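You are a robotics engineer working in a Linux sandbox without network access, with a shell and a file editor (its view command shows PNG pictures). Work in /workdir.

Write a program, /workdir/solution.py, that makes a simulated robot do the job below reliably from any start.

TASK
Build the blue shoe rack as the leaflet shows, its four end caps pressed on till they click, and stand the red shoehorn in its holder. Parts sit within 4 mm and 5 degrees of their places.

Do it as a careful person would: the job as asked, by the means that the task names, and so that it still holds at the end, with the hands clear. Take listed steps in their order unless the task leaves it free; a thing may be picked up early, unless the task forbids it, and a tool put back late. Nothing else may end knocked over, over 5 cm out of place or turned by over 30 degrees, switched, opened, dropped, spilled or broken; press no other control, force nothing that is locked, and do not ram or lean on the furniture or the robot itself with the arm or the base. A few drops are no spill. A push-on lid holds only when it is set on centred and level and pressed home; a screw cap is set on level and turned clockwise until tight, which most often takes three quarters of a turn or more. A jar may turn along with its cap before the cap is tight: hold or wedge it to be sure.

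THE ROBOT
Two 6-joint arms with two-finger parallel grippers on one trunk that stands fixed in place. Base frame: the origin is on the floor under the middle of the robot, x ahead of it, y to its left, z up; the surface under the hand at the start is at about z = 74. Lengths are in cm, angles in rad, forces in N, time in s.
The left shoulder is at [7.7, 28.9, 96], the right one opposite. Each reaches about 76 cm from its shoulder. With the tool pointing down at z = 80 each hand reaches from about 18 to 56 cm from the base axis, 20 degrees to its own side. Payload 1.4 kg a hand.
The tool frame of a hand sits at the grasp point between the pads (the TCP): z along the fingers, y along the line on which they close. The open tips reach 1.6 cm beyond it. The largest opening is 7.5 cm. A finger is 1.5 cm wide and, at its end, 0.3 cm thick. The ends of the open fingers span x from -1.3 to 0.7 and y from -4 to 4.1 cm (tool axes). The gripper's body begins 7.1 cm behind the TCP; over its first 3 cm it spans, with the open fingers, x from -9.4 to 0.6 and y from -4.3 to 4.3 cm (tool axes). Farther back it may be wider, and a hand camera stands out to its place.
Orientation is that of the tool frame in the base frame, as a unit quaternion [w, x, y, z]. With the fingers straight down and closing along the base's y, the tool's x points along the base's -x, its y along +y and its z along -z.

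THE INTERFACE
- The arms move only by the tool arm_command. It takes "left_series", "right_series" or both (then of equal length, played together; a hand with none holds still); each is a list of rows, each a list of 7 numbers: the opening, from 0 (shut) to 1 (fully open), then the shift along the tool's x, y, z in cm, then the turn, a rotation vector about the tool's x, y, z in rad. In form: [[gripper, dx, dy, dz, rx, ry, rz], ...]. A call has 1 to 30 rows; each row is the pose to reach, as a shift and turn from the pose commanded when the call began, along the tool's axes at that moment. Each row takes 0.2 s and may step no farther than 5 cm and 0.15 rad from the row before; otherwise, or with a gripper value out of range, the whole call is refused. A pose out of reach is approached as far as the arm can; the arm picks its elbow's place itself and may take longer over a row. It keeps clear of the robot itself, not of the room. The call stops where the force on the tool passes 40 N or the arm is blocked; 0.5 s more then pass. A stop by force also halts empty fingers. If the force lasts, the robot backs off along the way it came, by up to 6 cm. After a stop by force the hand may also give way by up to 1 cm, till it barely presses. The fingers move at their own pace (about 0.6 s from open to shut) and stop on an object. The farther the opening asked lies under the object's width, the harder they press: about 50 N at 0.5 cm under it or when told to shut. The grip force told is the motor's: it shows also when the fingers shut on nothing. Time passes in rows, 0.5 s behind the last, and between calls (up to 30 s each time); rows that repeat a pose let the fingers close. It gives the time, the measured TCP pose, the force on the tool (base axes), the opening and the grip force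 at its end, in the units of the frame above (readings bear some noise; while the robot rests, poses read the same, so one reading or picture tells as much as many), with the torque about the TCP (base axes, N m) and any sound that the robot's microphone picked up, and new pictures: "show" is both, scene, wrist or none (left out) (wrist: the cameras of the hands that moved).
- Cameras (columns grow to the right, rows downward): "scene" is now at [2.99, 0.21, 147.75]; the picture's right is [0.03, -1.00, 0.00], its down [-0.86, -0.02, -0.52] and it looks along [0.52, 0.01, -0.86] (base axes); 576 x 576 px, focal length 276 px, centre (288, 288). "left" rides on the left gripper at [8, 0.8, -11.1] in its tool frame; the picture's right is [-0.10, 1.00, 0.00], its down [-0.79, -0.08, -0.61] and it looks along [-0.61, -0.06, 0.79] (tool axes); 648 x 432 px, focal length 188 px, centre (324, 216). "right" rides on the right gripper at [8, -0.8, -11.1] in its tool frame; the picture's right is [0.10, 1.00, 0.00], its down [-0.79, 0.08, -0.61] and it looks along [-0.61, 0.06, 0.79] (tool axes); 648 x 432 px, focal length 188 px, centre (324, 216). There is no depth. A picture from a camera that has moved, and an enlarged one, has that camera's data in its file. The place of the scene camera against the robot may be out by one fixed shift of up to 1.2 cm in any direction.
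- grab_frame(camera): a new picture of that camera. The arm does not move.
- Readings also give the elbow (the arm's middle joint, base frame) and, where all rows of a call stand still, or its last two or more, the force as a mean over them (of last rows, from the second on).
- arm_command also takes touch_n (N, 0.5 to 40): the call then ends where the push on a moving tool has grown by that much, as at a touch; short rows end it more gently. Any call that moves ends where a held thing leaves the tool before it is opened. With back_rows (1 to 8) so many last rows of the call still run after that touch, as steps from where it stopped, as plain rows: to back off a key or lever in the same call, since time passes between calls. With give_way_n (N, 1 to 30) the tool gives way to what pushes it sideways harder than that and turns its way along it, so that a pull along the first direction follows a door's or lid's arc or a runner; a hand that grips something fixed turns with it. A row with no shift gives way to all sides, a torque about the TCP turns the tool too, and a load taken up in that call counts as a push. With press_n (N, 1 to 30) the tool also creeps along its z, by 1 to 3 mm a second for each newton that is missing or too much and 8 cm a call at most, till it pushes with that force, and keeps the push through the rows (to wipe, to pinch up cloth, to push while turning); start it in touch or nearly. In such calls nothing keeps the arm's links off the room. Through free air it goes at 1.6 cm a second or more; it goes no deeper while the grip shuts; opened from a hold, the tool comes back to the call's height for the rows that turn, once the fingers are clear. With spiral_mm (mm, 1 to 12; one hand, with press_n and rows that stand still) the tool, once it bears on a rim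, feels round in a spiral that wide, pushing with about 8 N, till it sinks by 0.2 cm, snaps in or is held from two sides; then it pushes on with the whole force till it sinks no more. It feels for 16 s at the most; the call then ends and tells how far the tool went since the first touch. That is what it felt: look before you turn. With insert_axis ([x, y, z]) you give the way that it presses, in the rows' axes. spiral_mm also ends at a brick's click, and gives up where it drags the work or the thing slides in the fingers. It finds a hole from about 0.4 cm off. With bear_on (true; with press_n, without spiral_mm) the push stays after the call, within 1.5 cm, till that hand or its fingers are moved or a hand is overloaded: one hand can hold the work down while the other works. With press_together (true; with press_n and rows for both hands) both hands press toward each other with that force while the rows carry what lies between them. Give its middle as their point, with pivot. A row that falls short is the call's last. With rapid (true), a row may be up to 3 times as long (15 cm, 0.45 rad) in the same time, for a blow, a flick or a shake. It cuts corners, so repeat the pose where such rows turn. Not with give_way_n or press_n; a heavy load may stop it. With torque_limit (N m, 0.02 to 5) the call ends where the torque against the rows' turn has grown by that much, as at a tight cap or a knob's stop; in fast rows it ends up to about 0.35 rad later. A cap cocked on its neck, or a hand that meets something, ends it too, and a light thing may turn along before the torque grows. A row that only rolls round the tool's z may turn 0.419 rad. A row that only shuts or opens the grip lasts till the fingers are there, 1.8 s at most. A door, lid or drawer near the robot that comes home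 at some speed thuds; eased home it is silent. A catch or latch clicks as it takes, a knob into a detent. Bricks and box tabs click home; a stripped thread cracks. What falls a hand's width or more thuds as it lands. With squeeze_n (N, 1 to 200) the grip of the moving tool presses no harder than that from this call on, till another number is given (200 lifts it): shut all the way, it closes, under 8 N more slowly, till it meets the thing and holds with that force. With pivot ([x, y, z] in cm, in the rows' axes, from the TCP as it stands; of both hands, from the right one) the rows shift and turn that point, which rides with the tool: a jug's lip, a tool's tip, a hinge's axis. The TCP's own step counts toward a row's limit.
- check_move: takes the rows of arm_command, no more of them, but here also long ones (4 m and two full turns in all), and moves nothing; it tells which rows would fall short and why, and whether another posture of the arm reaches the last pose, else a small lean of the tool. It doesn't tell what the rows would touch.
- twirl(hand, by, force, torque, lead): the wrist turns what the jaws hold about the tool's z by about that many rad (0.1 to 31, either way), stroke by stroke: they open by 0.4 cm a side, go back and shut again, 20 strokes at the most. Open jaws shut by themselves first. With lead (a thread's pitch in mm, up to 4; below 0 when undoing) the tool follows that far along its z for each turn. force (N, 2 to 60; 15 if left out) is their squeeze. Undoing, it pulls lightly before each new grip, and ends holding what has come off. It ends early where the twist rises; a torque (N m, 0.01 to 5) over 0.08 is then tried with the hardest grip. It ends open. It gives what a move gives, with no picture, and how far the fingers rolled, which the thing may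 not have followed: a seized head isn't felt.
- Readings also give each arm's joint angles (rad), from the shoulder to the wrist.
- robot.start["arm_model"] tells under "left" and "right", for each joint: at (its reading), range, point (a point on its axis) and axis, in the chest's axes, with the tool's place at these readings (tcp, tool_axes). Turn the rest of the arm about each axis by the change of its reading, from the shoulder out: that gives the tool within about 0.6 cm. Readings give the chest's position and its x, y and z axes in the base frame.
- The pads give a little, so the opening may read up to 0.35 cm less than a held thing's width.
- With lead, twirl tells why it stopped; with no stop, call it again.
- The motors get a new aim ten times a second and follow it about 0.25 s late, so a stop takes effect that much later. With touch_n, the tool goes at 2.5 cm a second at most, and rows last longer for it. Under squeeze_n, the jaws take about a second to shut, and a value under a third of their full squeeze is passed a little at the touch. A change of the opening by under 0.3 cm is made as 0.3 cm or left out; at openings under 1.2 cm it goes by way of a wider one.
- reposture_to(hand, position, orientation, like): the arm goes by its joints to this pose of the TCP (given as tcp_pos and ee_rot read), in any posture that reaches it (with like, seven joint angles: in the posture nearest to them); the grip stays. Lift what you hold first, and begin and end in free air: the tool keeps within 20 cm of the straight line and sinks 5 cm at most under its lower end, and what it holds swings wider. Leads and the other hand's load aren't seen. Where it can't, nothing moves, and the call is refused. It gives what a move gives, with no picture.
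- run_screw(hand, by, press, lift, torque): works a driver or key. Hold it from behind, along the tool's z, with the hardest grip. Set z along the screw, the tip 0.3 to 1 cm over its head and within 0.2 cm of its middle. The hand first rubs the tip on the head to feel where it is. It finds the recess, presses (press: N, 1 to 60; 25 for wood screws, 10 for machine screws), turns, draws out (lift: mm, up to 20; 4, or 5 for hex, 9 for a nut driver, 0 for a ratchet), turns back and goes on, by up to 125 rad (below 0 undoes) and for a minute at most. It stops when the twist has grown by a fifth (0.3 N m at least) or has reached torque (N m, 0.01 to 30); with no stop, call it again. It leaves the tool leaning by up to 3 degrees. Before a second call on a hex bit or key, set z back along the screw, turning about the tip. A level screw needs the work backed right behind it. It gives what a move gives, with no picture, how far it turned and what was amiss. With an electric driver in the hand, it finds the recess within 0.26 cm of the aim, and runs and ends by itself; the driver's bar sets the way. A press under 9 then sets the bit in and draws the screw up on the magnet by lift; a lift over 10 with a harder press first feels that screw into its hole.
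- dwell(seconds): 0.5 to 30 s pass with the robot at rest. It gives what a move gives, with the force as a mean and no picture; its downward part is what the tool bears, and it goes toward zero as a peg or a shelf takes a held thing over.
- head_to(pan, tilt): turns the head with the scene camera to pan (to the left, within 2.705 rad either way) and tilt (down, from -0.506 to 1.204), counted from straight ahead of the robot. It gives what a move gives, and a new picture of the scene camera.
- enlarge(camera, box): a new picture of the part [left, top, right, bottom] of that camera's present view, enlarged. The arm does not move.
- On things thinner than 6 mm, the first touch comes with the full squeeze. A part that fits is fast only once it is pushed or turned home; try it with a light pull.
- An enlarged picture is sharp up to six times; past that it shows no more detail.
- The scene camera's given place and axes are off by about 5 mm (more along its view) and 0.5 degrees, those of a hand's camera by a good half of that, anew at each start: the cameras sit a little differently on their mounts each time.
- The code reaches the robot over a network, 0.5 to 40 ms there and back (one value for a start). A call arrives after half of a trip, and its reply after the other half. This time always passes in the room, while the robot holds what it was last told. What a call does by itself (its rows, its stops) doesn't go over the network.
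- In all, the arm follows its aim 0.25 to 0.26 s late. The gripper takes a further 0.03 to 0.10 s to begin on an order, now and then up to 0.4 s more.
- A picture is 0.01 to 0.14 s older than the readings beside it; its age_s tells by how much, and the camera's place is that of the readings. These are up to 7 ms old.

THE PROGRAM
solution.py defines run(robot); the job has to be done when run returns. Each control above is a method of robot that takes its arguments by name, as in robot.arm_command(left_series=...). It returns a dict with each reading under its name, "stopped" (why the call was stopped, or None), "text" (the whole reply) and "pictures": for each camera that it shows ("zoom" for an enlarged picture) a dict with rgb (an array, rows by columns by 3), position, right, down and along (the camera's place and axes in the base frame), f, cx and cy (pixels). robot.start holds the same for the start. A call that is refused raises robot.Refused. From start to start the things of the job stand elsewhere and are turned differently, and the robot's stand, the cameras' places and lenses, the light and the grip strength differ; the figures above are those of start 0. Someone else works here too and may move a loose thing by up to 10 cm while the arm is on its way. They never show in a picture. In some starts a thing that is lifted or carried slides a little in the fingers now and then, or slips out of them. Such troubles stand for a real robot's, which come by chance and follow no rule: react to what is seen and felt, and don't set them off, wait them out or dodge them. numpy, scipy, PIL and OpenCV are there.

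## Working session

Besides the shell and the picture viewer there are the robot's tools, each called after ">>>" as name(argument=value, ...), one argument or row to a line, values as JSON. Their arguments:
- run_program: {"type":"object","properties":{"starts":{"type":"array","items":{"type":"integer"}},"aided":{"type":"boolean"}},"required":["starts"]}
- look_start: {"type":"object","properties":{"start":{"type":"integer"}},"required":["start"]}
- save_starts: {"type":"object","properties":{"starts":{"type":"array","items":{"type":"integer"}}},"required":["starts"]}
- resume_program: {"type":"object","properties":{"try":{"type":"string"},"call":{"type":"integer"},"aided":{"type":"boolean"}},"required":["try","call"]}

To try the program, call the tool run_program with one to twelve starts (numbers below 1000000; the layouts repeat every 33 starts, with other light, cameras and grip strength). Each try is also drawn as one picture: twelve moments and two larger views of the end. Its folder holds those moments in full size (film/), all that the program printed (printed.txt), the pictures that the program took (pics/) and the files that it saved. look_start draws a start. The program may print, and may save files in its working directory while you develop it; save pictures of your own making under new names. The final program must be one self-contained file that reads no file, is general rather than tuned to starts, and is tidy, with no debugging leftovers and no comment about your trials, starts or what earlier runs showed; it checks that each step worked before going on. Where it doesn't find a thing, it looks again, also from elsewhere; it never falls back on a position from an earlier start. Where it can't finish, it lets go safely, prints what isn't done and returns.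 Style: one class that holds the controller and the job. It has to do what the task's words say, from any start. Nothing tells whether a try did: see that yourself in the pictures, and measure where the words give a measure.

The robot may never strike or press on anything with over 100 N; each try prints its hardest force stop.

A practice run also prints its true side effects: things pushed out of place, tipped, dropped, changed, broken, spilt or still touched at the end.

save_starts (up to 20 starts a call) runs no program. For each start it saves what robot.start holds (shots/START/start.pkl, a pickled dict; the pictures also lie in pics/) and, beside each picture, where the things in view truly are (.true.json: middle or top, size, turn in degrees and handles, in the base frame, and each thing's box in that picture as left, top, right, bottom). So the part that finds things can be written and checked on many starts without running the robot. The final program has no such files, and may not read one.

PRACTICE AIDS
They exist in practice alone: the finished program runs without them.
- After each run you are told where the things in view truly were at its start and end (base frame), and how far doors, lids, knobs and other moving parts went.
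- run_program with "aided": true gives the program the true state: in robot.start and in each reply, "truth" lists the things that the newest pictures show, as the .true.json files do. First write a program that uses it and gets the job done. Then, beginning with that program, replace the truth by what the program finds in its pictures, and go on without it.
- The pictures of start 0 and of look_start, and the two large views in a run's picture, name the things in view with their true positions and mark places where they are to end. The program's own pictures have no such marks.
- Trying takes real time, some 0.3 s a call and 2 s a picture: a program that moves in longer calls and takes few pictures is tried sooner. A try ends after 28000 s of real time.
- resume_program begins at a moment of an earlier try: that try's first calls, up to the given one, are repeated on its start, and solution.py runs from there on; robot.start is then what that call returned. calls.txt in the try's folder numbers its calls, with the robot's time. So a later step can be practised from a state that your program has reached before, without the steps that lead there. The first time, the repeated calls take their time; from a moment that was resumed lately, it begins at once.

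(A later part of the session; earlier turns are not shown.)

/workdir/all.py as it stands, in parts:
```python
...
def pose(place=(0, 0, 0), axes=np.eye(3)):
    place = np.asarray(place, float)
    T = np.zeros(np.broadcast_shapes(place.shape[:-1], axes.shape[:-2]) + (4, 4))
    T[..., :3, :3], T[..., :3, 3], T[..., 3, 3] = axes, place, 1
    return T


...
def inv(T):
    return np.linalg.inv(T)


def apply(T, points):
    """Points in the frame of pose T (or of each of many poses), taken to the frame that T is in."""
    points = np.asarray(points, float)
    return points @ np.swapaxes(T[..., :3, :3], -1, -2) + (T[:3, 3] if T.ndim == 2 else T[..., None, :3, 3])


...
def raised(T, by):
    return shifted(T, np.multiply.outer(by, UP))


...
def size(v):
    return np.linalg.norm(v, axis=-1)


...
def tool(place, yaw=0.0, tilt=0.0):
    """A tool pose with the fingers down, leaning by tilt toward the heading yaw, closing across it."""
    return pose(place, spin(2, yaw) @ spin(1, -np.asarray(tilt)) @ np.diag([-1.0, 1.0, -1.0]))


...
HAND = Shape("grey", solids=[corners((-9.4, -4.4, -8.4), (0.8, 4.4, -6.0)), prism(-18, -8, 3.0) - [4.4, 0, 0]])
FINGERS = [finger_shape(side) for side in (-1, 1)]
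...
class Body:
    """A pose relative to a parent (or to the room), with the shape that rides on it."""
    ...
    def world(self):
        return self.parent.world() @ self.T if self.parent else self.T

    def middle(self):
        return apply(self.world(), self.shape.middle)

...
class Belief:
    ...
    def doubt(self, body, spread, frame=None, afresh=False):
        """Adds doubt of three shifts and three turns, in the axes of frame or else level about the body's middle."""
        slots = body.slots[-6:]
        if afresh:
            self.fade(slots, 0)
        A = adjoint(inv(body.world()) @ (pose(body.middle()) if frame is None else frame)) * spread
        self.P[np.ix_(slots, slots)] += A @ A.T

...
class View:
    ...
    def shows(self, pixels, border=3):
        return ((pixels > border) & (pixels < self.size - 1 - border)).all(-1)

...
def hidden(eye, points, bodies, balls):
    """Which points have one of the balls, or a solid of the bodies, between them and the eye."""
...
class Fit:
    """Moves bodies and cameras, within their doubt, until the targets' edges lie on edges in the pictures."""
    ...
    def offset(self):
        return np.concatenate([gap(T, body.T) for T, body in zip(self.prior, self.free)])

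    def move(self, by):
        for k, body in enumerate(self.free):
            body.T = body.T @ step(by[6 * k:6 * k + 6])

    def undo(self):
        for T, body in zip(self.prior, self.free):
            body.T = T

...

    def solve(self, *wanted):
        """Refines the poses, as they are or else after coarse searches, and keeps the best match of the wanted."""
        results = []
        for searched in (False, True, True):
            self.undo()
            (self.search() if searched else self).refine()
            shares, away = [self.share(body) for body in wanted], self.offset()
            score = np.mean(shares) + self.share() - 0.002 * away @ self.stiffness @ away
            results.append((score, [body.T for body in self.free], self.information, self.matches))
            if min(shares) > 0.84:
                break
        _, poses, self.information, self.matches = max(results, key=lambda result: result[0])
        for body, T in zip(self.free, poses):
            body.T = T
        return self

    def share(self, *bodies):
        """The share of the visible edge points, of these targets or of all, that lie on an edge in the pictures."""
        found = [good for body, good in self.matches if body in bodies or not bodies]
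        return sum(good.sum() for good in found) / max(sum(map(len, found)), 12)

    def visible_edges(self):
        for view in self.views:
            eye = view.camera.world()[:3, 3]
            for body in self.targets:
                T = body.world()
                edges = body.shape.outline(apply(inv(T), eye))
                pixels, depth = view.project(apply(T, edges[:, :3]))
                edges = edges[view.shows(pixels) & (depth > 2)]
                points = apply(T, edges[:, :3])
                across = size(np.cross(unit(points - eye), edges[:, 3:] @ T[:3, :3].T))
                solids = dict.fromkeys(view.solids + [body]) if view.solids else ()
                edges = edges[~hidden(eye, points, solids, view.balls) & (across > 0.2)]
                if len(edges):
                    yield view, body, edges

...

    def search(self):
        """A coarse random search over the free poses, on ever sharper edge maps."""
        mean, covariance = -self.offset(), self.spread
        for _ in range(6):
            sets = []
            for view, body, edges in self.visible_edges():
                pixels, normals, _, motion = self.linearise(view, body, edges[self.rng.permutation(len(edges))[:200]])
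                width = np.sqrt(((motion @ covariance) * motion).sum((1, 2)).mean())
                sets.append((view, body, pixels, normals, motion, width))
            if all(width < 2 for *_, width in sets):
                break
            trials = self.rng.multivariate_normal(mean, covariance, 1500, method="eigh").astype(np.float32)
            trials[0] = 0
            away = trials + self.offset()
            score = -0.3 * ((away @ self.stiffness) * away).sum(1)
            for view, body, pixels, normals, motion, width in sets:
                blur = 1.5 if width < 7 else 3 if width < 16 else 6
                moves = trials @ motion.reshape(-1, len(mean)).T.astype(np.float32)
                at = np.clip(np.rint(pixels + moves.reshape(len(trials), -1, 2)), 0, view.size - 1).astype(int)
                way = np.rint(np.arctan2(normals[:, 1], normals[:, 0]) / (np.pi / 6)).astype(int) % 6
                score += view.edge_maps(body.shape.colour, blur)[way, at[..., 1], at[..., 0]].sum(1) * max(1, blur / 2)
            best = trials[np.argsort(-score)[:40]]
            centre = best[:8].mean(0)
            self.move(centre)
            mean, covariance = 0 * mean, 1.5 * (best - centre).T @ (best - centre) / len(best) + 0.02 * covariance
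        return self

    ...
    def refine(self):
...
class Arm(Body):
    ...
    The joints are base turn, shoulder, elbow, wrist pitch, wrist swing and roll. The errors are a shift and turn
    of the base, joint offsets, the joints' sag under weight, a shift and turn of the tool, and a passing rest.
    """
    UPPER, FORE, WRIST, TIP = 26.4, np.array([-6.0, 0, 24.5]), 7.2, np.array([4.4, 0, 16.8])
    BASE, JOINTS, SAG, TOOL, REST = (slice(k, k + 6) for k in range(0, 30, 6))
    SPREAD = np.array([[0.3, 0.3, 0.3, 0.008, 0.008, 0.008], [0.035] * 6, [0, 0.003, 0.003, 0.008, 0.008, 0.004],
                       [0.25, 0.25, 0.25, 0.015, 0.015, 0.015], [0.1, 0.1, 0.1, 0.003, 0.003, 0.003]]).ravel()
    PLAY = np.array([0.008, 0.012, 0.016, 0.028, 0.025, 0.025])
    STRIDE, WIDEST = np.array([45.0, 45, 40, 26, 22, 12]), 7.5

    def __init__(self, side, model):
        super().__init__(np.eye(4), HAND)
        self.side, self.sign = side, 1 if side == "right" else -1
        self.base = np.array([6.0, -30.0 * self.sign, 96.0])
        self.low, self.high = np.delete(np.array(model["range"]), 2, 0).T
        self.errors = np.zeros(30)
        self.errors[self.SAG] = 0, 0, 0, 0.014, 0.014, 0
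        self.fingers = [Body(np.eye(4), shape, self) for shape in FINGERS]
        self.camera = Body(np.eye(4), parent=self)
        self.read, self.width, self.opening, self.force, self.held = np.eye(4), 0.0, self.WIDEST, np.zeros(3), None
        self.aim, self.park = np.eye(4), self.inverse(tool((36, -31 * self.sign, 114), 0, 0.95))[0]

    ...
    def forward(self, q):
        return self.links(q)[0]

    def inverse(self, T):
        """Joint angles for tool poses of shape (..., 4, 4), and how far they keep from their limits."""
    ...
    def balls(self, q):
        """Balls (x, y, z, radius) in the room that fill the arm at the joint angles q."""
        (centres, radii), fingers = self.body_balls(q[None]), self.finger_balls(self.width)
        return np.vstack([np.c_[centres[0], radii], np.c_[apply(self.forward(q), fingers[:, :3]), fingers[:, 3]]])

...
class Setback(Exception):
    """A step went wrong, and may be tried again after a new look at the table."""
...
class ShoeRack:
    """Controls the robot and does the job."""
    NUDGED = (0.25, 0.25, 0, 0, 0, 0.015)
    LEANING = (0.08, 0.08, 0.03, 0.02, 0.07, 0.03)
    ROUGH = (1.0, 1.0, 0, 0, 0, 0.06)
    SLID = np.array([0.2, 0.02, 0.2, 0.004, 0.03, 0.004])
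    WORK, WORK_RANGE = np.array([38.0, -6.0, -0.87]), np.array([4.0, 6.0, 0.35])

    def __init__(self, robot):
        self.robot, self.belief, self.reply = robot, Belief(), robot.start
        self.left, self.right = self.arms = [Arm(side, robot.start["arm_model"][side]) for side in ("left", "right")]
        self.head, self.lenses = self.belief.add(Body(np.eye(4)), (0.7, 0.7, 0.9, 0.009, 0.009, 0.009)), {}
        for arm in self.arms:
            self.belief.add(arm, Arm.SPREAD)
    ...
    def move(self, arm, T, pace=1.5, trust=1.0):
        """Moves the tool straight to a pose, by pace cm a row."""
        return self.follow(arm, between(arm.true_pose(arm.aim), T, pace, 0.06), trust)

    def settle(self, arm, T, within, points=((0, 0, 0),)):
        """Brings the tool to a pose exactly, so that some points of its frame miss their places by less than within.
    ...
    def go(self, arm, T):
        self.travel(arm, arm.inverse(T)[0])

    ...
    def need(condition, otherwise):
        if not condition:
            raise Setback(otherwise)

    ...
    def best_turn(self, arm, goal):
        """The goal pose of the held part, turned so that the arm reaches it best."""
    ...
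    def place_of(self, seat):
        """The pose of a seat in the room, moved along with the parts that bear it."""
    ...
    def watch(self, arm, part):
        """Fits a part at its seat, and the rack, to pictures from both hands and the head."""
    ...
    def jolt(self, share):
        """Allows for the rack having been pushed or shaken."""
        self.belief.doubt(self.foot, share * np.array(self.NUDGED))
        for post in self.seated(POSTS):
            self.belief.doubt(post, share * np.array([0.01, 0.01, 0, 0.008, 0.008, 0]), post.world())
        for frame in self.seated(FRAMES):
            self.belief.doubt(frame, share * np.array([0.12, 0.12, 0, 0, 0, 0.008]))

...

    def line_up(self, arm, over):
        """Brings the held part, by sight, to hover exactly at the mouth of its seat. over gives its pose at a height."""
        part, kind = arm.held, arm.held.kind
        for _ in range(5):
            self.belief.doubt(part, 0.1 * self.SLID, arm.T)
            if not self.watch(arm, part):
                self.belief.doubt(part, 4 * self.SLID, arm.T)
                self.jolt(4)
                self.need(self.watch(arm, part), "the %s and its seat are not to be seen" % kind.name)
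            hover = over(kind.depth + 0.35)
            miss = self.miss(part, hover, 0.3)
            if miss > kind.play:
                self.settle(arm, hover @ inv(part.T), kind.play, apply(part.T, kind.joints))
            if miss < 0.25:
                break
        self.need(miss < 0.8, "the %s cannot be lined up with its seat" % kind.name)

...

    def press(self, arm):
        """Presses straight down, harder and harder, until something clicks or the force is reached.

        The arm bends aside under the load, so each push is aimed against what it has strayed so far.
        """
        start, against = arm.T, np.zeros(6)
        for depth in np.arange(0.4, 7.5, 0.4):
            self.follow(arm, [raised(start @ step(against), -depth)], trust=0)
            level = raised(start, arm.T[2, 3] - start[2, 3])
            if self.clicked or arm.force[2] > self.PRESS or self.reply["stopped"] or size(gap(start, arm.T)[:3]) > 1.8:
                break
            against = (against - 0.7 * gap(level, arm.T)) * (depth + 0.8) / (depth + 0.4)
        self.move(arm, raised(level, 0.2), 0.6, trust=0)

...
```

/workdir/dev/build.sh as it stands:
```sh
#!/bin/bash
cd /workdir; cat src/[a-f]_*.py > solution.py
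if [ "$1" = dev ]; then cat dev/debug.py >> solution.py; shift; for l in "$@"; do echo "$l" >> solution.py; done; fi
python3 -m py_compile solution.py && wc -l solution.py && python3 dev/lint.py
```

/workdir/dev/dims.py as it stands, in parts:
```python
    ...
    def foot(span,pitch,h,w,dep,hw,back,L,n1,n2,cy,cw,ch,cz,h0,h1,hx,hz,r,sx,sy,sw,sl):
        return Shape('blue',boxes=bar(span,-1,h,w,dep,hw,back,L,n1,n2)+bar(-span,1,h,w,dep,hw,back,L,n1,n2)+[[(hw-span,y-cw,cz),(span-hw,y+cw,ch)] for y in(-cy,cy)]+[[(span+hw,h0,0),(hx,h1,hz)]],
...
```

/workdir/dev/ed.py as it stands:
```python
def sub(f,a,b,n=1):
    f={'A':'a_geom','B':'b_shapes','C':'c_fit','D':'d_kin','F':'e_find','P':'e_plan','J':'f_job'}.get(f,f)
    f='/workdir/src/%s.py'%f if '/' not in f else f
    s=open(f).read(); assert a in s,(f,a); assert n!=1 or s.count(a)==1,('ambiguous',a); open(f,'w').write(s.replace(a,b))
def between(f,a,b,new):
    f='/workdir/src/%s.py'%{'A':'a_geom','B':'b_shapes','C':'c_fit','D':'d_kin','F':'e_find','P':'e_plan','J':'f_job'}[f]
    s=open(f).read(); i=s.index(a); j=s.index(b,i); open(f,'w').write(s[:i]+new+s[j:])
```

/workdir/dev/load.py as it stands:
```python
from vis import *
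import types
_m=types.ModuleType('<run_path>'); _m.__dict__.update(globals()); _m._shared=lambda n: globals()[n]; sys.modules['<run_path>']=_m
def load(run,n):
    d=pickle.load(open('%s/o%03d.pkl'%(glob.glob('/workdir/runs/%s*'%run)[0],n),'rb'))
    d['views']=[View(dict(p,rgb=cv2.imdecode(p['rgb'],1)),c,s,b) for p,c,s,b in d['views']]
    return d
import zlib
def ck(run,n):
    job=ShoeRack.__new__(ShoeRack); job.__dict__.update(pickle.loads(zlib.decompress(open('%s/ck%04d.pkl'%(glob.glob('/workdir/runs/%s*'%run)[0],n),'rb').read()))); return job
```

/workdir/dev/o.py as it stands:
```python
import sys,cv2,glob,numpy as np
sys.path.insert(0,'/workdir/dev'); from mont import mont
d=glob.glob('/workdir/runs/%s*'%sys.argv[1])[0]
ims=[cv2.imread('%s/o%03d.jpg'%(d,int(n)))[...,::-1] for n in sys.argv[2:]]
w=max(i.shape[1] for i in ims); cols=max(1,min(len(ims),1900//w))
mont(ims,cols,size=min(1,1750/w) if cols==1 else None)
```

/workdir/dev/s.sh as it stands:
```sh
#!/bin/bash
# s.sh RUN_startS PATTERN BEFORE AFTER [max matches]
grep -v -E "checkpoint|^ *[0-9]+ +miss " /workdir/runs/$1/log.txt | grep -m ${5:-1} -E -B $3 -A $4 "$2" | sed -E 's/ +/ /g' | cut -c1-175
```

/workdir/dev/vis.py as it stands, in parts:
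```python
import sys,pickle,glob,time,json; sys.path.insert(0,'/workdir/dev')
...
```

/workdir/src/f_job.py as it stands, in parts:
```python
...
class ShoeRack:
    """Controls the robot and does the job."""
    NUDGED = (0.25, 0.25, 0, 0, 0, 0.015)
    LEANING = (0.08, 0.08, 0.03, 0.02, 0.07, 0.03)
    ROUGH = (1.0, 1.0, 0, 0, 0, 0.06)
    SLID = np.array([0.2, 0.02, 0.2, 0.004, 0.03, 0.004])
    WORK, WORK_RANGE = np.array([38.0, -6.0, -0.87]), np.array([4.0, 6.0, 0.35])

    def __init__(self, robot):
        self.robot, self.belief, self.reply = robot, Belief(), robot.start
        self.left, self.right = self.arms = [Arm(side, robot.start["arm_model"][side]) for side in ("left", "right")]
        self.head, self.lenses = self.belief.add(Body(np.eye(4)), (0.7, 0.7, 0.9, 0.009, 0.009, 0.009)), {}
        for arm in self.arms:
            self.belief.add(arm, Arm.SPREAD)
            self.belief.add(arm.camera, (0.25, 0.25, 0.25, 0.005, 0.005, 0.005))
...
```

```bash
cd /workdir/dev && cat > pk.py <<'E'
from load import *
job=ck('020_start15',333)
head=job.head.T[:3,3]
print('head',head)
for arm in job.arms:
    print(arm.side,'low',arm.low,'high',arm.high,'park',arm.park)
gx,gy=np.meshgrid(np.arange(22,80,2.),np.arange(-50,46,2.)); table=np.c_[gx.ravel(),gy.ravel(),0*gx.ravel()+75]
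gx,gy,gz=np.meshgrid(np.arange(18,60,3.),np.arange(-28,18,3.),[77,93.]); seats=np.c_[gx.ravel(),gy.ravel(),gz.ravel()]; seats=seats[np.hypot(seats[:,0]-38,(seats[:,1]+6)*.9)<21]
def ev(arm,q):
    T=arm.forward(q); C=T@arm.camera.T; lens=job.lenses[arm.side]
    out=[]
    for P in (seats,table):
        loc=apply(inv(C),P); px=lens.centre+lens.f*loc[:,:2]/loc[:,2:].clip(.1)
        ok=lens.shows(px,25)&(loc[:,2]>1)
        hb=[Body(T,HAND)]+[Body(T@pose((0,s*2,0)),f) for s,f in zip((-1,1),FINGERS)]
        ok&=~hidden(C[:3,3],P,hb,np.zeros((0,4)))
        out.append(ok.mean())
    b=arm.balls(q)
    blocked=hidden(head,table,[],b).mean()
    margin=np.minimum(q-arm.low,arm.high-q).min()
    outer=(-arm.sign*b[:,1]+b[:,3]).max(); inner=(-arm.sign*b[:,1]-b[:,3]).min(); low=(b[b[:,0]>18][:,2]-b[b[:,0]>18][:,3]).min()
    return out[0],out[1],blocked,margin,outer,inner,low,b[:,0].max(),*C[:3,3]
if __name__=='__main__':
  for arm in job.arms:
    print(arm.side,np.array(ev(arm,arm.park)))
    rng=np.random.default_rng(0); res=[]
    for _ in range(5000):
        q=arm.park+rng.normal(0,1,6)*[.12,.25,.25,.4,.3,1.3]
        if np.minimum(q-arm.low,arm.high-q).min()<.2: continue
        try: e=ev(arm,q)
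        except ValueError: continue
        sc=e[0]+e[1]-5*e[2]-max(0,e[4]-(37.5 if arm.sign>0 else 44))*.3-max(0,106-e[6])*.1-max(0,21-e[5])*.05
        res.append((sc,q,e))
    res.sort(key=lambda r:-r[0])
    for sc,q,e in res[:8]: print('%.2f'%sc,q.round(2),np.round(e,2))
E
python3 pk.py
```

```text
head [  2.641  -0.964 148.774]
left low [-2.583 -1.536  0.035 -1.536  0.035 -2.059] high [3.019 2.059 3.054 1.536 3.107 2.059] park [-0.053 -0.442  1.771  0.863  1.528 -0.031]
right low [-2.583 -1.536  0.035 -1.536  0.035 -2.059] high [3.019 2.059 3.054 1.536 3.107 2.059] park [-0.053 -0.442  1.771  0.863  1.528 -0.031]
left [  0.161   0.31    0.      0.673  35.9    24.509 112.38   37.482  21.872  31.732 113.63 ]
1.91 [ 0.12 -0.56  1.89  1.08  1.57 -0.63] [  1.     0.91   0.     0.45  38.3   21.11 107.8   31.82  18.19  36.89 113.97]
1.91 [-0.15 -0.83  1.85  1.29  1.32 -0.9 ] [  1.     0.91   0.     0.24  41.09  22.44 111.36  24.29  11.01  39.68 116.08]
1.90 [-0.03 -0.4   1.72  1.04  1.49 -0.89] [  0.99   0.91   0.     0.5   41.91  23.48 110.9   36.9   23.76  40.53 117.26]
1.90 [ 0.09 -1.07  1.93  1.22  1.58 -0.85] [  1.     0.9    0.     0.31  41.52  22.89 112.83  21.11   7.41  40.14 115.99]
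1.90 [-0.05 -0.65  1.83  1.26  1.47 -0.43] [  0.98   0.91   0.     0.28  37.32  24.01 108.96  27.65  11.89  35.83 114.32]
1.89 [-0.19 -0.38  1.78  1.15  1.29 -0.65] [  0.99   0.91   0.     0.39  40.88  23.48 106.88  35.13  19.9   39.4  112.81]
1.89 [ 0.1  -0.47  1.83  1.2   1.64 -0.51] [  0.95   0.95   0.     0.33  37.7   22.27 106.46  32.53  16.91  36.27 114.33]
1.89 [-0.23 -0.31  1.62  1.3   1.4  -0.85] [  0.97   0.95   0.     0.23  44.1   23.62 108.61  34.91  19.94  42.68 116.73]
right [  0.161   0.292   0.      0.673  35.9    24.509 112.38   37.482  22.504 -31.6   114.161]
1.83 [-0.05 -0.65  1.83  1.26  1.47 -0.43] [  0.95   0.88   0.     0.28  37.32  24.01 109.05  27.51  12.53 -35.39 114.63]
1.76 [ 0.1  -0.47  1.83  1.2   1.64 -0.51] [  0.93   0.89   0.     0.33  37.7   22.27 106.59  32.34  17.52 -35.72 114.47]
1.74 [ 0.02 -0.65  1.85  1.23  1.38 -0.38] [  0.91   0.83   0.     0.31  35.69  21.89 109.11  27.76  13.36 -33.72 113.95]
1.63 [-0.09 -0.77  1.74  1.3   1.51 -0.44] [  0.87   0.77   0.     0.24  37.54  23.57 113.48  23.79   9.2  -35.64 117.  ]
1.62 [-0.21 -0.96  1.9   1.29  1.21 -0.6 ] [  0.88   0.76   0.     0.25  37.26  20.81 111.4   21.43   7.57 -35.27 113.52]
1.61 [-0.09 -1.01  2.15  1.1   1.46 -0.26] [  0.86   0.77   0.     0.43  35.63  23.25 105.75  23.18   8.39 -33.31 108.38]
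1.60 [-0.04 -0.67  1.8   1.29  1.37 -0.14] [  0.81   0.79   0.     0.25  35.22  23.51 110.06  26.5   11.04 -31.29 114.66]
1.58 [ 0.12 -0.56  1.89  1.08  1.57 -0.63] [  0.97   0.86   0.     0.45  38.3   21.11 107.97  31.6   18.68 -36.25 114.2 ]
```

```bash
cd /workdir/dev && cat > pk2.py <<'E'
from pk import *
for q in ([0,-.6,1.8,1.2,1.5,-.5],[0,-.6,1.8,1.2,1.45,-.55],[0.05,-.6,1.8,1.2,1.5,-.6],[0,-.7,1.85,1.25,1.45,-.55],[0,-.65,1.8,1.25,1.45,-.55]):
    for arm in job.arms: print(q,arm.side,np.round(ev(arm,np.array(q)),2))
E
python3 pk2.py | tail -10; cd ..; grep -h "LOWER rail" runs/020_*/log.txt | sed -E 's/ +/ /g; s/LOWER rail from//; s/ of 1.3//; s/\[[^]]*\] got/got/' | sort -k3 -n | cut -c1-125 | head -32; grep -h "LOWER side" runs/020_*/log.txt | sed -E 's/ +/ /g; s/LOWER side frame from//;s/\[[^]]*\] got/got/' | cut -c1-125 | awk '$3>0.3 || NR%8==0' | head -40
```

```text
[0, -0.6, 1.8, 1.2, 1.5, -0.5] left [  0.97   0.9    0.     0.34  37.89  23.13 109.92  29.55  14.56  36.43 115.11]
[0, -0.6, 1.8, 1.2, 1.5, -0.5] right [  0.94   0.85   0.     0.34  37.89  23.13 110.04  29.38  15.15 -35.92 115.42]
[0, -0.6, 1.8, 1.2, 1.45, -0.55] left [  1.     0.89   0.     0.34  38.12  22.6  109.96  29.53  15.08  36.66 115.07]
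[0, -0.6, 1.8, 1.2, 1.45, -0.55] right [  0.95   0.85   0.     0.34  38.12  22.6  110.08  29.34  15.63 -36.11 115.38]
[0.05, -0.6, 1.8, 1.2, 1.5, -0.6] left [  1.     0.9    0.     0.34  38.46  22.01 110.    29.5   15.52  37.02 115.55]
[0.05, -0.6, 1.8, 1.2, 1.5, -0.6] right [  0.97   0.85   0.     0.34  38.46  22.01 110.14  29.29  16.04 -36.42 115.83]
[0, -0.7, 1.85, 1.25, 1.45, -0.55] left [  1.     0.91   0.     0.29  38.12  22.6  109.38  26.68  12.23  36.66 114.49]
[0, -0.7, 1.85, 1.25, 1.45, -0.55] right [  0.97   0.86   0.     0.29  38.12  22.6  109.5   26.49  12.78 -36.11 114.8 ]
[0, -0.65, 1.8, 1.25, 1.45, -0.55] left [  1.     0.9    0.     0.29  38.12  22.6  110.21  27.71  13.26  36.66 115.31]
[0, -0.65, 1.8, 1.25, 1.45, -0.55] right [  0.95   0.85   0.     0.29  38.12  22.6  110.32  27.52  13.81 -36.11 115.62]
 195  got 0.75 trail [-0.04 0.07 0.56] F [0.2 0. 1.9] -> [-2.3 2.2 15.1]
 103  got 0.81 trail [-0.09 0.01 0.49] F [-7.5 4.9 -0.4] -> [ 4. -2.6 11.2]
 407  got 0.82 trail [-0.11 0.14 0.48] F [-3.2 4.8 0.8] -> [ 2.9 -4.6 11.5]
 458  got 0.92 trail [-0.05 0.11 0.38] F [-3.9 -1.9 0.6] -> [-0.8 -2.5 5.9]
 506  got 0.96 trail [-0.13 0.11 0.33] F [ 0. -0.5 2.4] -> [-1.1 -1.4 9. ]
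 260  got 1.07 trail [ 0.07 -0.06 0.22] F [ 2. -2.6 0.1] -> [-0.2 0.3 1.4]
 271  got 1.10 trail [-0.02 -0.04 0.2 ] F [-5.5 6.7 0.3] -> [-0.4 2.3 1.9]
 413  got 1.16 trail [-0.1 0.03 0.13] F [-1.1 -0.6 2.8] -> [-3.2 3.5 2.9]
 165  got 1.17 trail [0.02 0.03 0.13] F [0.5 1.2 1.1] -> [-1. -1.6 2.4]
 247  got 1.18 trail [-0.02 0.02 0.13] F [ 1. -1.7 1.4] -> [-7.6 5.3 2.5]
 356  got 1.18 trail [0.02 0.03 0.12] F [-3.4 4.4 0. ] -> [-4.9 7.9 1.4]
 375  got 1.18 trail [ 0.13 -0.06 0.12] F [-2.4 2.4 -0.6] -> [-0.6 1. 1.8]
 195  got 1.19 trail [ 0.03 -0.03 0.11] F [-6.5 5.1 0.6] -> [-2.8 1.7 0.5]
 268  got 1.20 trail [ 0.05 -0.01 0.1 ] F [-0.6 0.5 2.2] -> [-0.1 0.3 2.2]
 229  got 1.21 trail [0.01 0.07 0.09] F [-4.3 3.3 1.4] -> [-5. 4.2 0.9]
 412  got 1.21 trail [-0. 0. 0.08] F [-3.2 1.6 1.5] -> [-4.8 4. 2.5]
 295  got 1.22 trail [-0.08 -0.02 0.08] F [-2.5 1.3 0.9] -> [-0.9 0.6 1.5]
 303  got 1.22 trail [-0.02 0.02 0.07] F [-2.3 2.4 1.8] -> [-0.4 -1.3 3.7]
 311  got 1.22 trail [0.01 0.03 0.08] F [ 0.2 -0.8 0.9] -> [-1.2 0.7 3. ]
 324  got 1.22 trail [ 0.03 -0.04 0.08] F [0.4 0.7 2.9] -> [-1.5 1.3 3. ]
 217  got 1.23 trail [-0.06 0.02 0.07] F [-6.4 6.9 0.4] -> [-6.4 5.9 0.9]
 229  got 1.23 trail [0.03 0.04 0.07] F [ 1.1 -2. 1.6] -> [-1. 1. 1.5]
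 351  got 1.23 trail [-0.06 -0.01 0.08] F [-6.6 6.8 -0.7] -> [-0.5 -0.9 1.9]
 354  got 1.23 trail [ 0.02 -0. 0.08] F [-1.5 1.4 0.9] -> [-3.6 2.7 1. ]
 359  got 1.23 trail [ 0.03 -0.03 0.07] F [-2.6 2.1 1.5] -> [-0.7 -0.5 0.8]
 248  got 1.24 trail [-0.09 0.03 0.06] F [ 0.3 -0.6 0.2] -> [-0.6 0.5 1.2]
 307  got 1.24 trail [ 0.1 -0.09 0.06] F [-4.5 5.5 0.4] -> [ 3.4 -5.5 5.5]
 245  got 1.25 trail [-0.11 0.03 0.05] F [-7.9 5.6 -0.3] -> [ 2.4 -2.7 2.7]
 302  got 1.25 trail [-0.06 -0.02 0.05] F [0.7 0.9 1.6] -> [-0.5 0.8 1.4]
 303  got 1.25 trail [-0.03 0.01 0.06] F [-1.4 0.7 1.9] -> [-0.4 0.3 2.6]
 144  got 1.26 trail [-0.03 -0.03 0.04] F [-2.1 2.4 2.1] -> [-0.5 -0.4 2.5]
 209  got 1.26 trail [-0.03 -0.05 0.03] F [-5.3 4.4 0.2] -> [-1.8 1.8 1.9]
 778  got 3.78 of 4.1 trail [-0.03 0.05 0.32] F [-1.5 -2.6 -3.6] -> [-0.4 0.4 1.4]
 913  got 4.10 of 4.1 trail [0.13 0.04 0.06] F [7.6 2.8 2.8] -> [7.6 2.6 1.7]
 684  got 3.80 of 4.1 trail [-0.01 0.04 0.3 ] F [3.5 5.9 1.2] -> [0.1 0.9 2.2]
 792  got 3.85 of 4.1 trail [0.06 0.03 0.25] F [4.8 2.5 1.4] -> [2.1 0.2 1.3]
 843  got 4.08 of 4.1 trail [0.01 0.03 0.02] F [9.1 3.6 1.6] -> [7.8 1.9 0.7]
 930  got 0.03 of 4.1 trail [0.24 0.23 0.54] F [0.4 2.7 1. ] -> [-0.3 2.2 9.7]
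1047  got -0.03 of 4.1 trail [0.42 0.53 0.57] F [-0.8 0.4 1.9] -> [-1.6 -0.6 9.6]
1148  got -0.23 of 4.1 trail [0.51 0.62 0.74] F [-0.7 -0.9 1.4] -> [-0.5 0.9 9.2]
1277  got -0.35 of 4.1 trail [0.36 0.73 0.85] F [-0.7 -0.7 1.4] -> [-1. 0.1 8.4]
1365  got -0.32 of 4.1 trail [0.3 0.73 0.8 ] F [-0.1 0.7 1.2] -> [-1.2 0.1 9.5]
1488  got -0.37 of 4.1 trail [0.44 0.68 0.87] F [-0.1 1.6 1.2] -> [-1.8 -1.7 6.4]
1578  got -0.35 of 4.1 trail [0.29 0.74 0.85] F [-0.6 0.4 1.5] -> [-0.4 -1.5 8.8]
1694  got -0.39 of 4.1 trail [0.42 0.73 0.88] F [-0.4 0.7 1.7] -> [-1.9 0.1 7.6]
1809  got -0.33 of 4.1 trail [0.38 0.64 0.82] F [-0.8 0.1 1.4] -> [-2.8 -2. 6.8]
1900  got -0.32 of 4.1 trail [0.29 0.64 0.81] F [-0.9 -0.4 2.4] -> [-0.1 1. 7.6]
 764  got 3.76 of 4.1 trail [ 0.01 -0.01 0.32] F [4.4 1.2 0.5] -> [-0.5 0.8 1.2]
 834  got 3.89 of 4.1 trail [0.01 0.06 0.2 ] F [ 0.4 2.8 -0.8] -> [1.6 1.6 1.2]
 911  got 3.84 of 4.1 trail [-0.02 -0.03 0.26] F [-3.8 -1.8 -2.9] -> [3.9 1.1 0. ]
 994  got 4.05 of 4.1 trail [-0.12 0. 0.04] F [0.3 2.1 1.1] -> [1.4 1.8 3.2]
 647  got 3.98 of 4.1 trail [ 0.06 -0.01 0.12] F [3.6 8.1 2.4] -> [ 0.6 2.5 -0.1]
 744  got 4.00 of 4.1 trail [-0.03 0.13 0.1 ] F [7.1 2.5 1.7] -> [2.2 1.7 0.9]
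 774  got 3.77 of 4.1 trail [ 0.08 -0.02 0.33] F [7.2 2.2 0.5] -> [0.8 1.2 0.9]
 880  got 3.70 of 4.1 trail [-0.03 0.04 0.4 ] F [4. 6.8 1.8] -> [0.5 1.2 1.4]
 666  got 3.77 of 4.1 trail [0.04 0.03 0.33] F [3.2 7. 1. ] -> [0.1 1.2 1.6]
 729  got 3.76 of 4.1 trail [ 0.13 -0. 0.34] F [5.1 2. 0.5] -> [ 0.1 -0.3 1.4]
```

```bash
cd /workdir/dev && python3 - <<'E'
from ed import *
sub('J','''    WORK, WORK_RANGE =''','''    PRESS = 33
    WORK, WORK_RANGE =''')
sub('D','self.aim, self.park = np.eye(4), self.inverse(tool((36, -31 * self.sign, 114), 0, 0.95))[0]','self.aim = np.eye(4)')
sub('D','''    STRIDE, WIDEST =''','''    PARK = np.array([0.0, -0.6, 1.8, 1.2, 1.45, -0.5])
    STRIDE, WIDEST =''')
s=open('../src/f_job.py').read().replace('.park)','.PARK)').replace('.park:','.PARK:')
open('../src/f_job.py','w').write(s)
between('C','    def solve(','    def share(','''    def solve(self, *wanted):
        """Refines the poses, as they are or else after coarse searches, and keeps the best match of the wanted."""
        def outcome():
            away = self.offset()
            score = np.mean([self.share(body) for body in wanted]) + self.share() - 0.002 * away @ self.stiffness @ away
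            return score, [body.T for body in self.free], self.information, self.matches

        self.refine()
        best = outcome()
        for alone in [None, *(body for body in wanted if body.parent and body in self.free)] * 2:
            if all(self.share(body) > 0.84 for body in ([alone] if alone else wanted)):
                continue
            if not alone:
                self.undo()
            self.search(alone).refine()
            best = max(best, outcome(), key=lambda result: result[0])
            _, poses, self.information, self.matches = best
            for body, T in zip(self.free, poses):
                body.T = T
        return self

''')
sub('C','''    def visible_edges(self):
        for view in self.views:
            eye = view.camera.world()[:3, 3]
            for body in self.targets:''','''    def visible_edges(self, alone=None):
        for view in self.views:
            eye = view.camera.world()[:3, 3]
            for body in [alone] if alone else self.targets:''')
sub('C','''    def search(self):
        """A coarse random search over the free poses, on ever sharper edge maps."""
        mean, covariance = -self.offset(), self.spread
        for _ in range(6):
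            sets = []
            for view, body, edges in self.visible_edges():''','''    def search(self, alone=None):
        """A coarse random search over the free poses, or that of one target alone, on ever sharper edge maps."""
        chosen = np.repeat([alone in (None, body) for body in self.free], 6)
        mean, covariance = -self.offset() * chosen, self.spread * np.outer(chosen, chosen)
        for _ in range(6):
            sets = []
            for view, body, edges in self.visible_edges(alone):''')
E
grep -n "park" ../src/f_job.py | head -20
cat > q1.py <<'E'
from load import *
for run,ns in (('020_start15',(67,)),('020_start7',(69,70)),('020_start3',(78,79))):
  for n in ns:
    for rep in range(2):
        d=load(run,n); b=d['belief']; foot,part=d['targets']; arm=part.parent
        b.doubt(part,(0.1,.01,.1,.004,.07,.004),arm.T)
        t0=time.time(); f=Fit(b,d['views'],[foot,part,*d['landmarks']]).solve(foot,part)
        tr=min([np.array(t['centre']) for t in d['truth'] if 'post' in t['name'] and 'stand' not in t['name']],key=lambda c:size(c-part.middle()))
        tf=[np.array(t['centre']) for t in d['truth'] if 'foot' in t['name']][0]
        print(run,n,'%.2f %.2f'%(f.share(foot),f.share(part)),part.middle()-tr-(foot.middle()-tf)*[1,1,0],'%.1fs'%(time.time()-t0))
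E
python3 q1.py
```

```text
98:        """Takes the arm round all obstacles to the joint angles q, with the other arm parked."""
116:    def park(self):
126:        """What the arm has to keep clear of while the other one is parked."""
220:        self.park()
248:        self.park()
641:        self.park()
652:            self.park()
020_start15 67 0.83 0.95 [ 0.083 -0.086 -0.118] 3.0s
020_start15 67 0.83 0.94 [ 0.096 -0.091 -0.121] 2.9s
020_start7 69 0.72 0.84 [ 0.282 -0.026 -0.112] 2.9s
020_start7 69 0.72 0.84 [ 0.28  -0.027 -0.111] 3.1s
020_start7 70 0.69 0.80 [ 1.052  0.114 -0.024] 3.3s
020_start7 70 0.69 0.79 [ 1.148  0.142 -0.004] 3.1s
020_start3 78 0.79 0.96 [-0.007  0.096 -0.022] 2.8s
020_start3 78 0.78 0.97 [-0.007  0.096 -0.021] 2.7s
020_start3 79 0.79 0.93 [-0.037  0.059 -0.074] 2.8s
020_start3 79 0.79 0.94 [-0.037  0.059 -0.073] 2.7s
```

```bash
cd /workdir && dev/s.sh 020_start7 "obs#66 " 0 22;  python3 dev/o.py 020_start7 68 69 70
```

```text
 676 obs#66 OK FOOT 0.60/1333 POST 0.76/239 POST 0.80/61 moved 0.84 0.07 | POST err [ 0.68 0.11 -0.02]
 691 settle x5 [-0.11 0.11 0.01]
 691 obs#67 OK FOOT 0.70/1389 POST 0.74/209 POST 0.93/73 moved 0.10 0.00 | POST err [ 0.61 -0.06 -0.05]
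 706 settle x5 [ 0.12 0.07 -0.12]
 707 LOWER post from [0.12 0.07 0.23] got 0.01 of 2.8 trail [0.37 0.11 0.44] F [-1.7 -4.9 -2.3] -> [-0.4 0.2 11.9]
 711 settle x1 [0.02 0.06 0.16]
 711 obs#68 OK FOOT 0.70/1391 POST 0.80/215 POST 0.82/83 moved 0.06 0.15 | POST err [ 0.75 0.01 -0.05]
 719 settle x2 [-0.06 -0. 0.04]
 719 obs#69 OK FOOT 0.69/1380 POST 0.80/199 POST 0.89/85 moved 0.03 0.01 | POST err [ 0.8 0.01 -0.07]
 724 settle x1 [ 0.02 0.01 -0.09]
 725 LOWER post from [0.02 0.01 0.26] got 0.01 of 2.8 trail [0.51 0.18 0.45] F [-0.5 1.3 2.1] -> [-1.4 -2.3 9.9]
 729 settle x1 [-0.03 0.05 0.03]
 729 obs#70 OK FOOT 0.69/1370 POST 0.78/208 POST 0.85/88 moved 0.08 0.25 | POST err [ 0.86 0.05 -0.07]
 734 settle x1 [-0.02 0.06 -0.02]
 734 obs#71 OK FOOT 0.70/1363 POST 0.81/195 POST 0.91/92 moved 0.02 0.04 | POST err [ 0.82 -0. -0.02]
 738 LOWER post from [-0.06 0.03 0.35] got 0.02 of 2.8 trail [ 0.31 -0.06 0.42] F [-0.8 0.4 2.5] -> [ 1.1 -0.2 9.1]
 742 settle x1 [ 0.01 -0.06 -0.2 ]
 742 obs#72 OK FOOT 0.68/1360 POST 0.74/196 POST 0.92/92 moved 0.09 0.12 | POST err [ 0.89 0.08 -0.02]
 747 settle x1 [-0.04 0.04 -0.01]
 747 obs#73 OK FOOT 0.67/1346 POST 0.82/196 POST 0.80/95 moved 0.09 0.04 | POST err [ 0.83 0.11 -0.04]
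 756 LOWER post from [-0.04 -0.01 0.33] got 2.79 of 2.8 trail [-0.15 -0.21 -0.01] F [-0.1 2.1 1.7] -> [0.1 0.1 2. ]
 756 let_go right FOOT(38.4 -3.6 74.0|-50) c446
 758 fingers 2.5 -> 2.44 F [-1.1 -3.8 0.4]
```

View /workdir/pics/t.png

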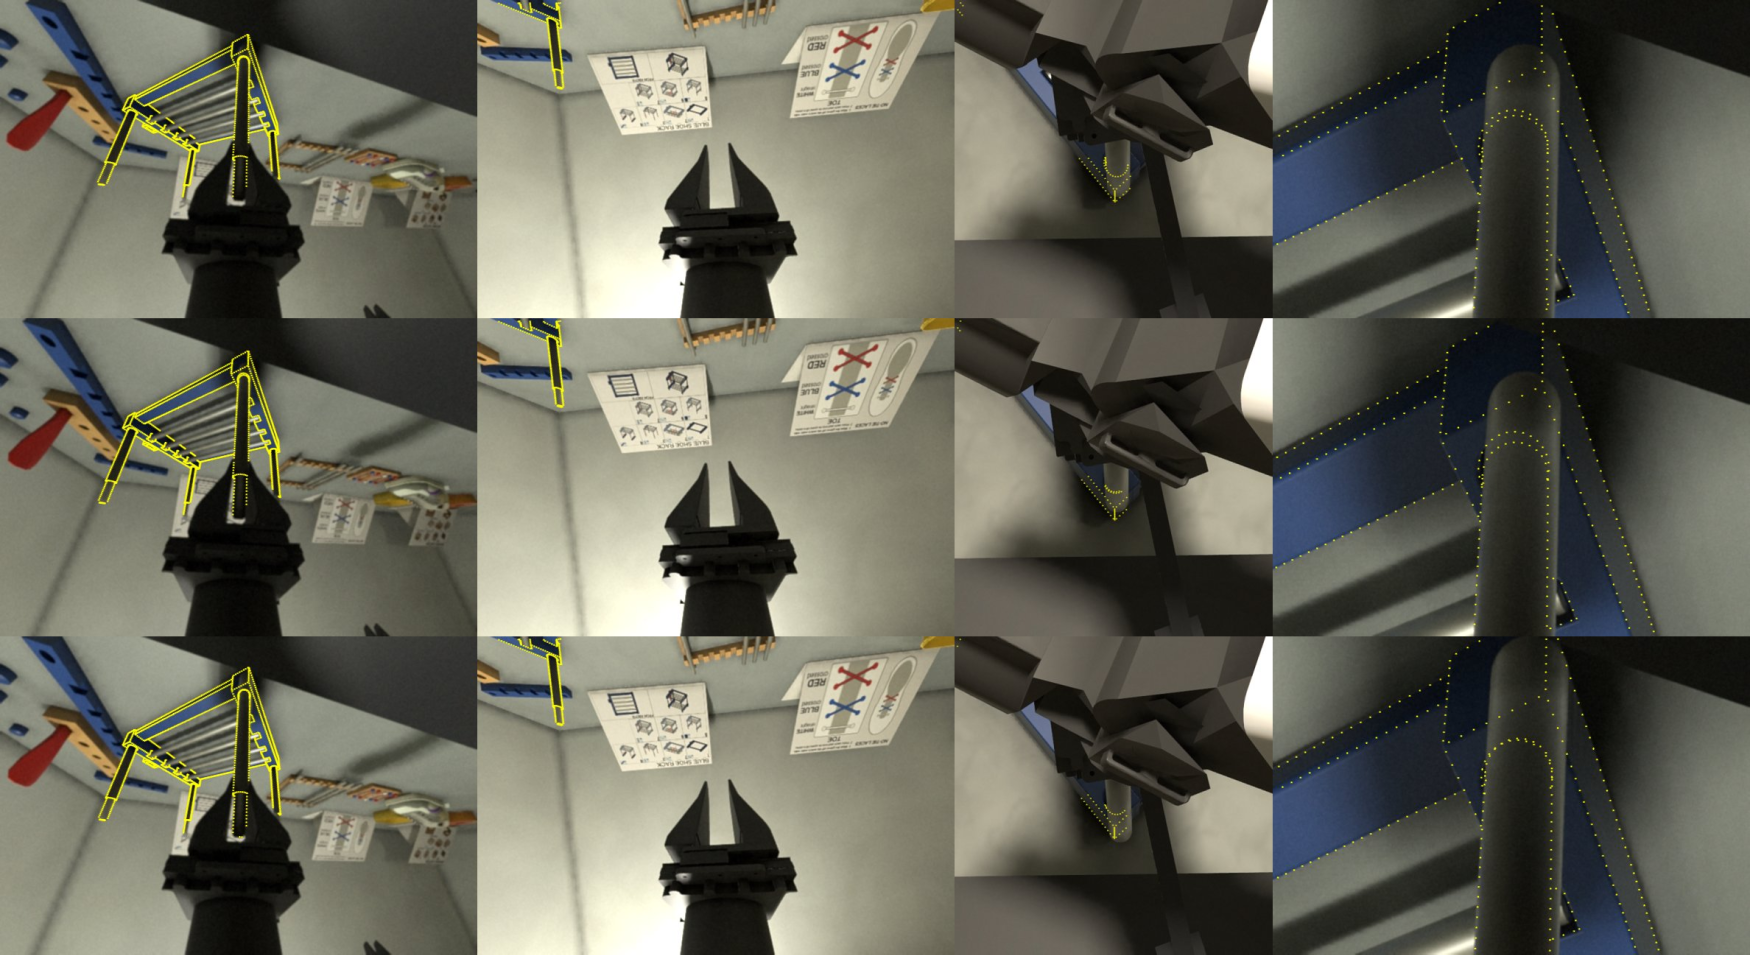

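```bash
cd /workdir/dev && python3 - <<'E'
from ed import *
sub('J','SLID = np.array([0.2, 0.02, 0.2, 0.004, 0.03, 0.004])','SLID = np.array([0.15, 0.015, 0.15, 0.003, 0.06, 0.003])')
between('J','    def line_up(','    def press(','''    def sight(self, arm, part, slid):
        """Looks at a part at its seat, allowing for some sliding in the fingers, and for much more if it isn't found."""
        for share in (slid, 3):
            self.belief.doubt(part, share * self.SLID, arm.T)
            self.jolt(share)
            if self.watch(arm, part):
                return True
        return False

    def line_up(self, arm, over):
        """Brings the held part, by sight, to hover exactly at the mouth of its seat. over gives its pose at a height."""
        part, kind = arm.held, arm.held.kind
        for slid in (1, 0.1, 0.1, 0.1, 0.1):
            self.need(self.sight(arm, part, slid), "the %s and its seat are not to be seen" % kind.name)
            hover = over(kind.depth + 0.35)
            miss = self.miss(part, hover, 0.3)
            if miss > kind.play:
                self.settle(arm, hover @ inv(part.T), kind.play, apply(part.T, kind.joints))
            if miss < 0.25:
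                break
        self.need(miss < 0.8, "the %s cannot be lined up with its seat" % kind.name)

    def lower(self, arm, over):
        """Lowers the held part toward its seat until it meets something, and tells how deep it got."""
        part, kind = arm.held, arm.held.kind
        for depth in np.minimum((0.15 + kind.shove, 0.7 + kind.shove, 2.2, 3.2, np.inf), kind.depth):
            self.move(arm, over(kind.depth - depth) @ inv(part.T), 0.25, trust=0)
            reached = over(kind.depth)[2, 3] - part.world()[2, 3]
            allowed = 0.15 if arm.force[2] > 22 * kind.shove else kind.shove * (1 + 0.3 * depth)
            if depth == kind.depth or depth - reached > allowed:
                return reached

    def shows_inside(self, arm, over):
        """Whether the cameras show every joint of the held part well inside its seat."""
        part, kind = arm.held, arm.held.kind
        seen = self.sight(arm, part, 0.6)
        return seen and self.miss(part, over(0), 0) < 0.5 and self.miss(part, over(0)) < kind.depth - kind.caught

    def insert(self, arm, seat):
        """Sets the held part lightly on its seat, again and again until it sinks in."""
        part, kind = arm.held, arm.held.kind
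        upright = self.place_of(seat)
        offset = inv(upright) @ self.best_turn(arm, upright @ kind.release)

        def over(height):
            return raised(self.place_of(seat) @ offset, height)

        self.go(arm, over(kind.rise) @ inv(part.T))
        for _ in range(12):
            self.line_up(arm, over)
            if self.lower(arm, over) > kind.caught and self.shows_inside(arm, over) or self.clicked:
                return
            self.move(arm, raised(arm.T, over(kind.depth + 1.2)[2, 3] - part.world()[2, 3]), 0.8, trust=0)
            self.settle(arm, over(kind.depth + 0.6) @ inv(part.T), 0.3)
        raise Setback("the %s would not go into its seat" % kind.name)

''')
E
cd .. && dev/build.sh dev
```

```text
1852 solution.py
unused: ['on_level'] long lines: []
```

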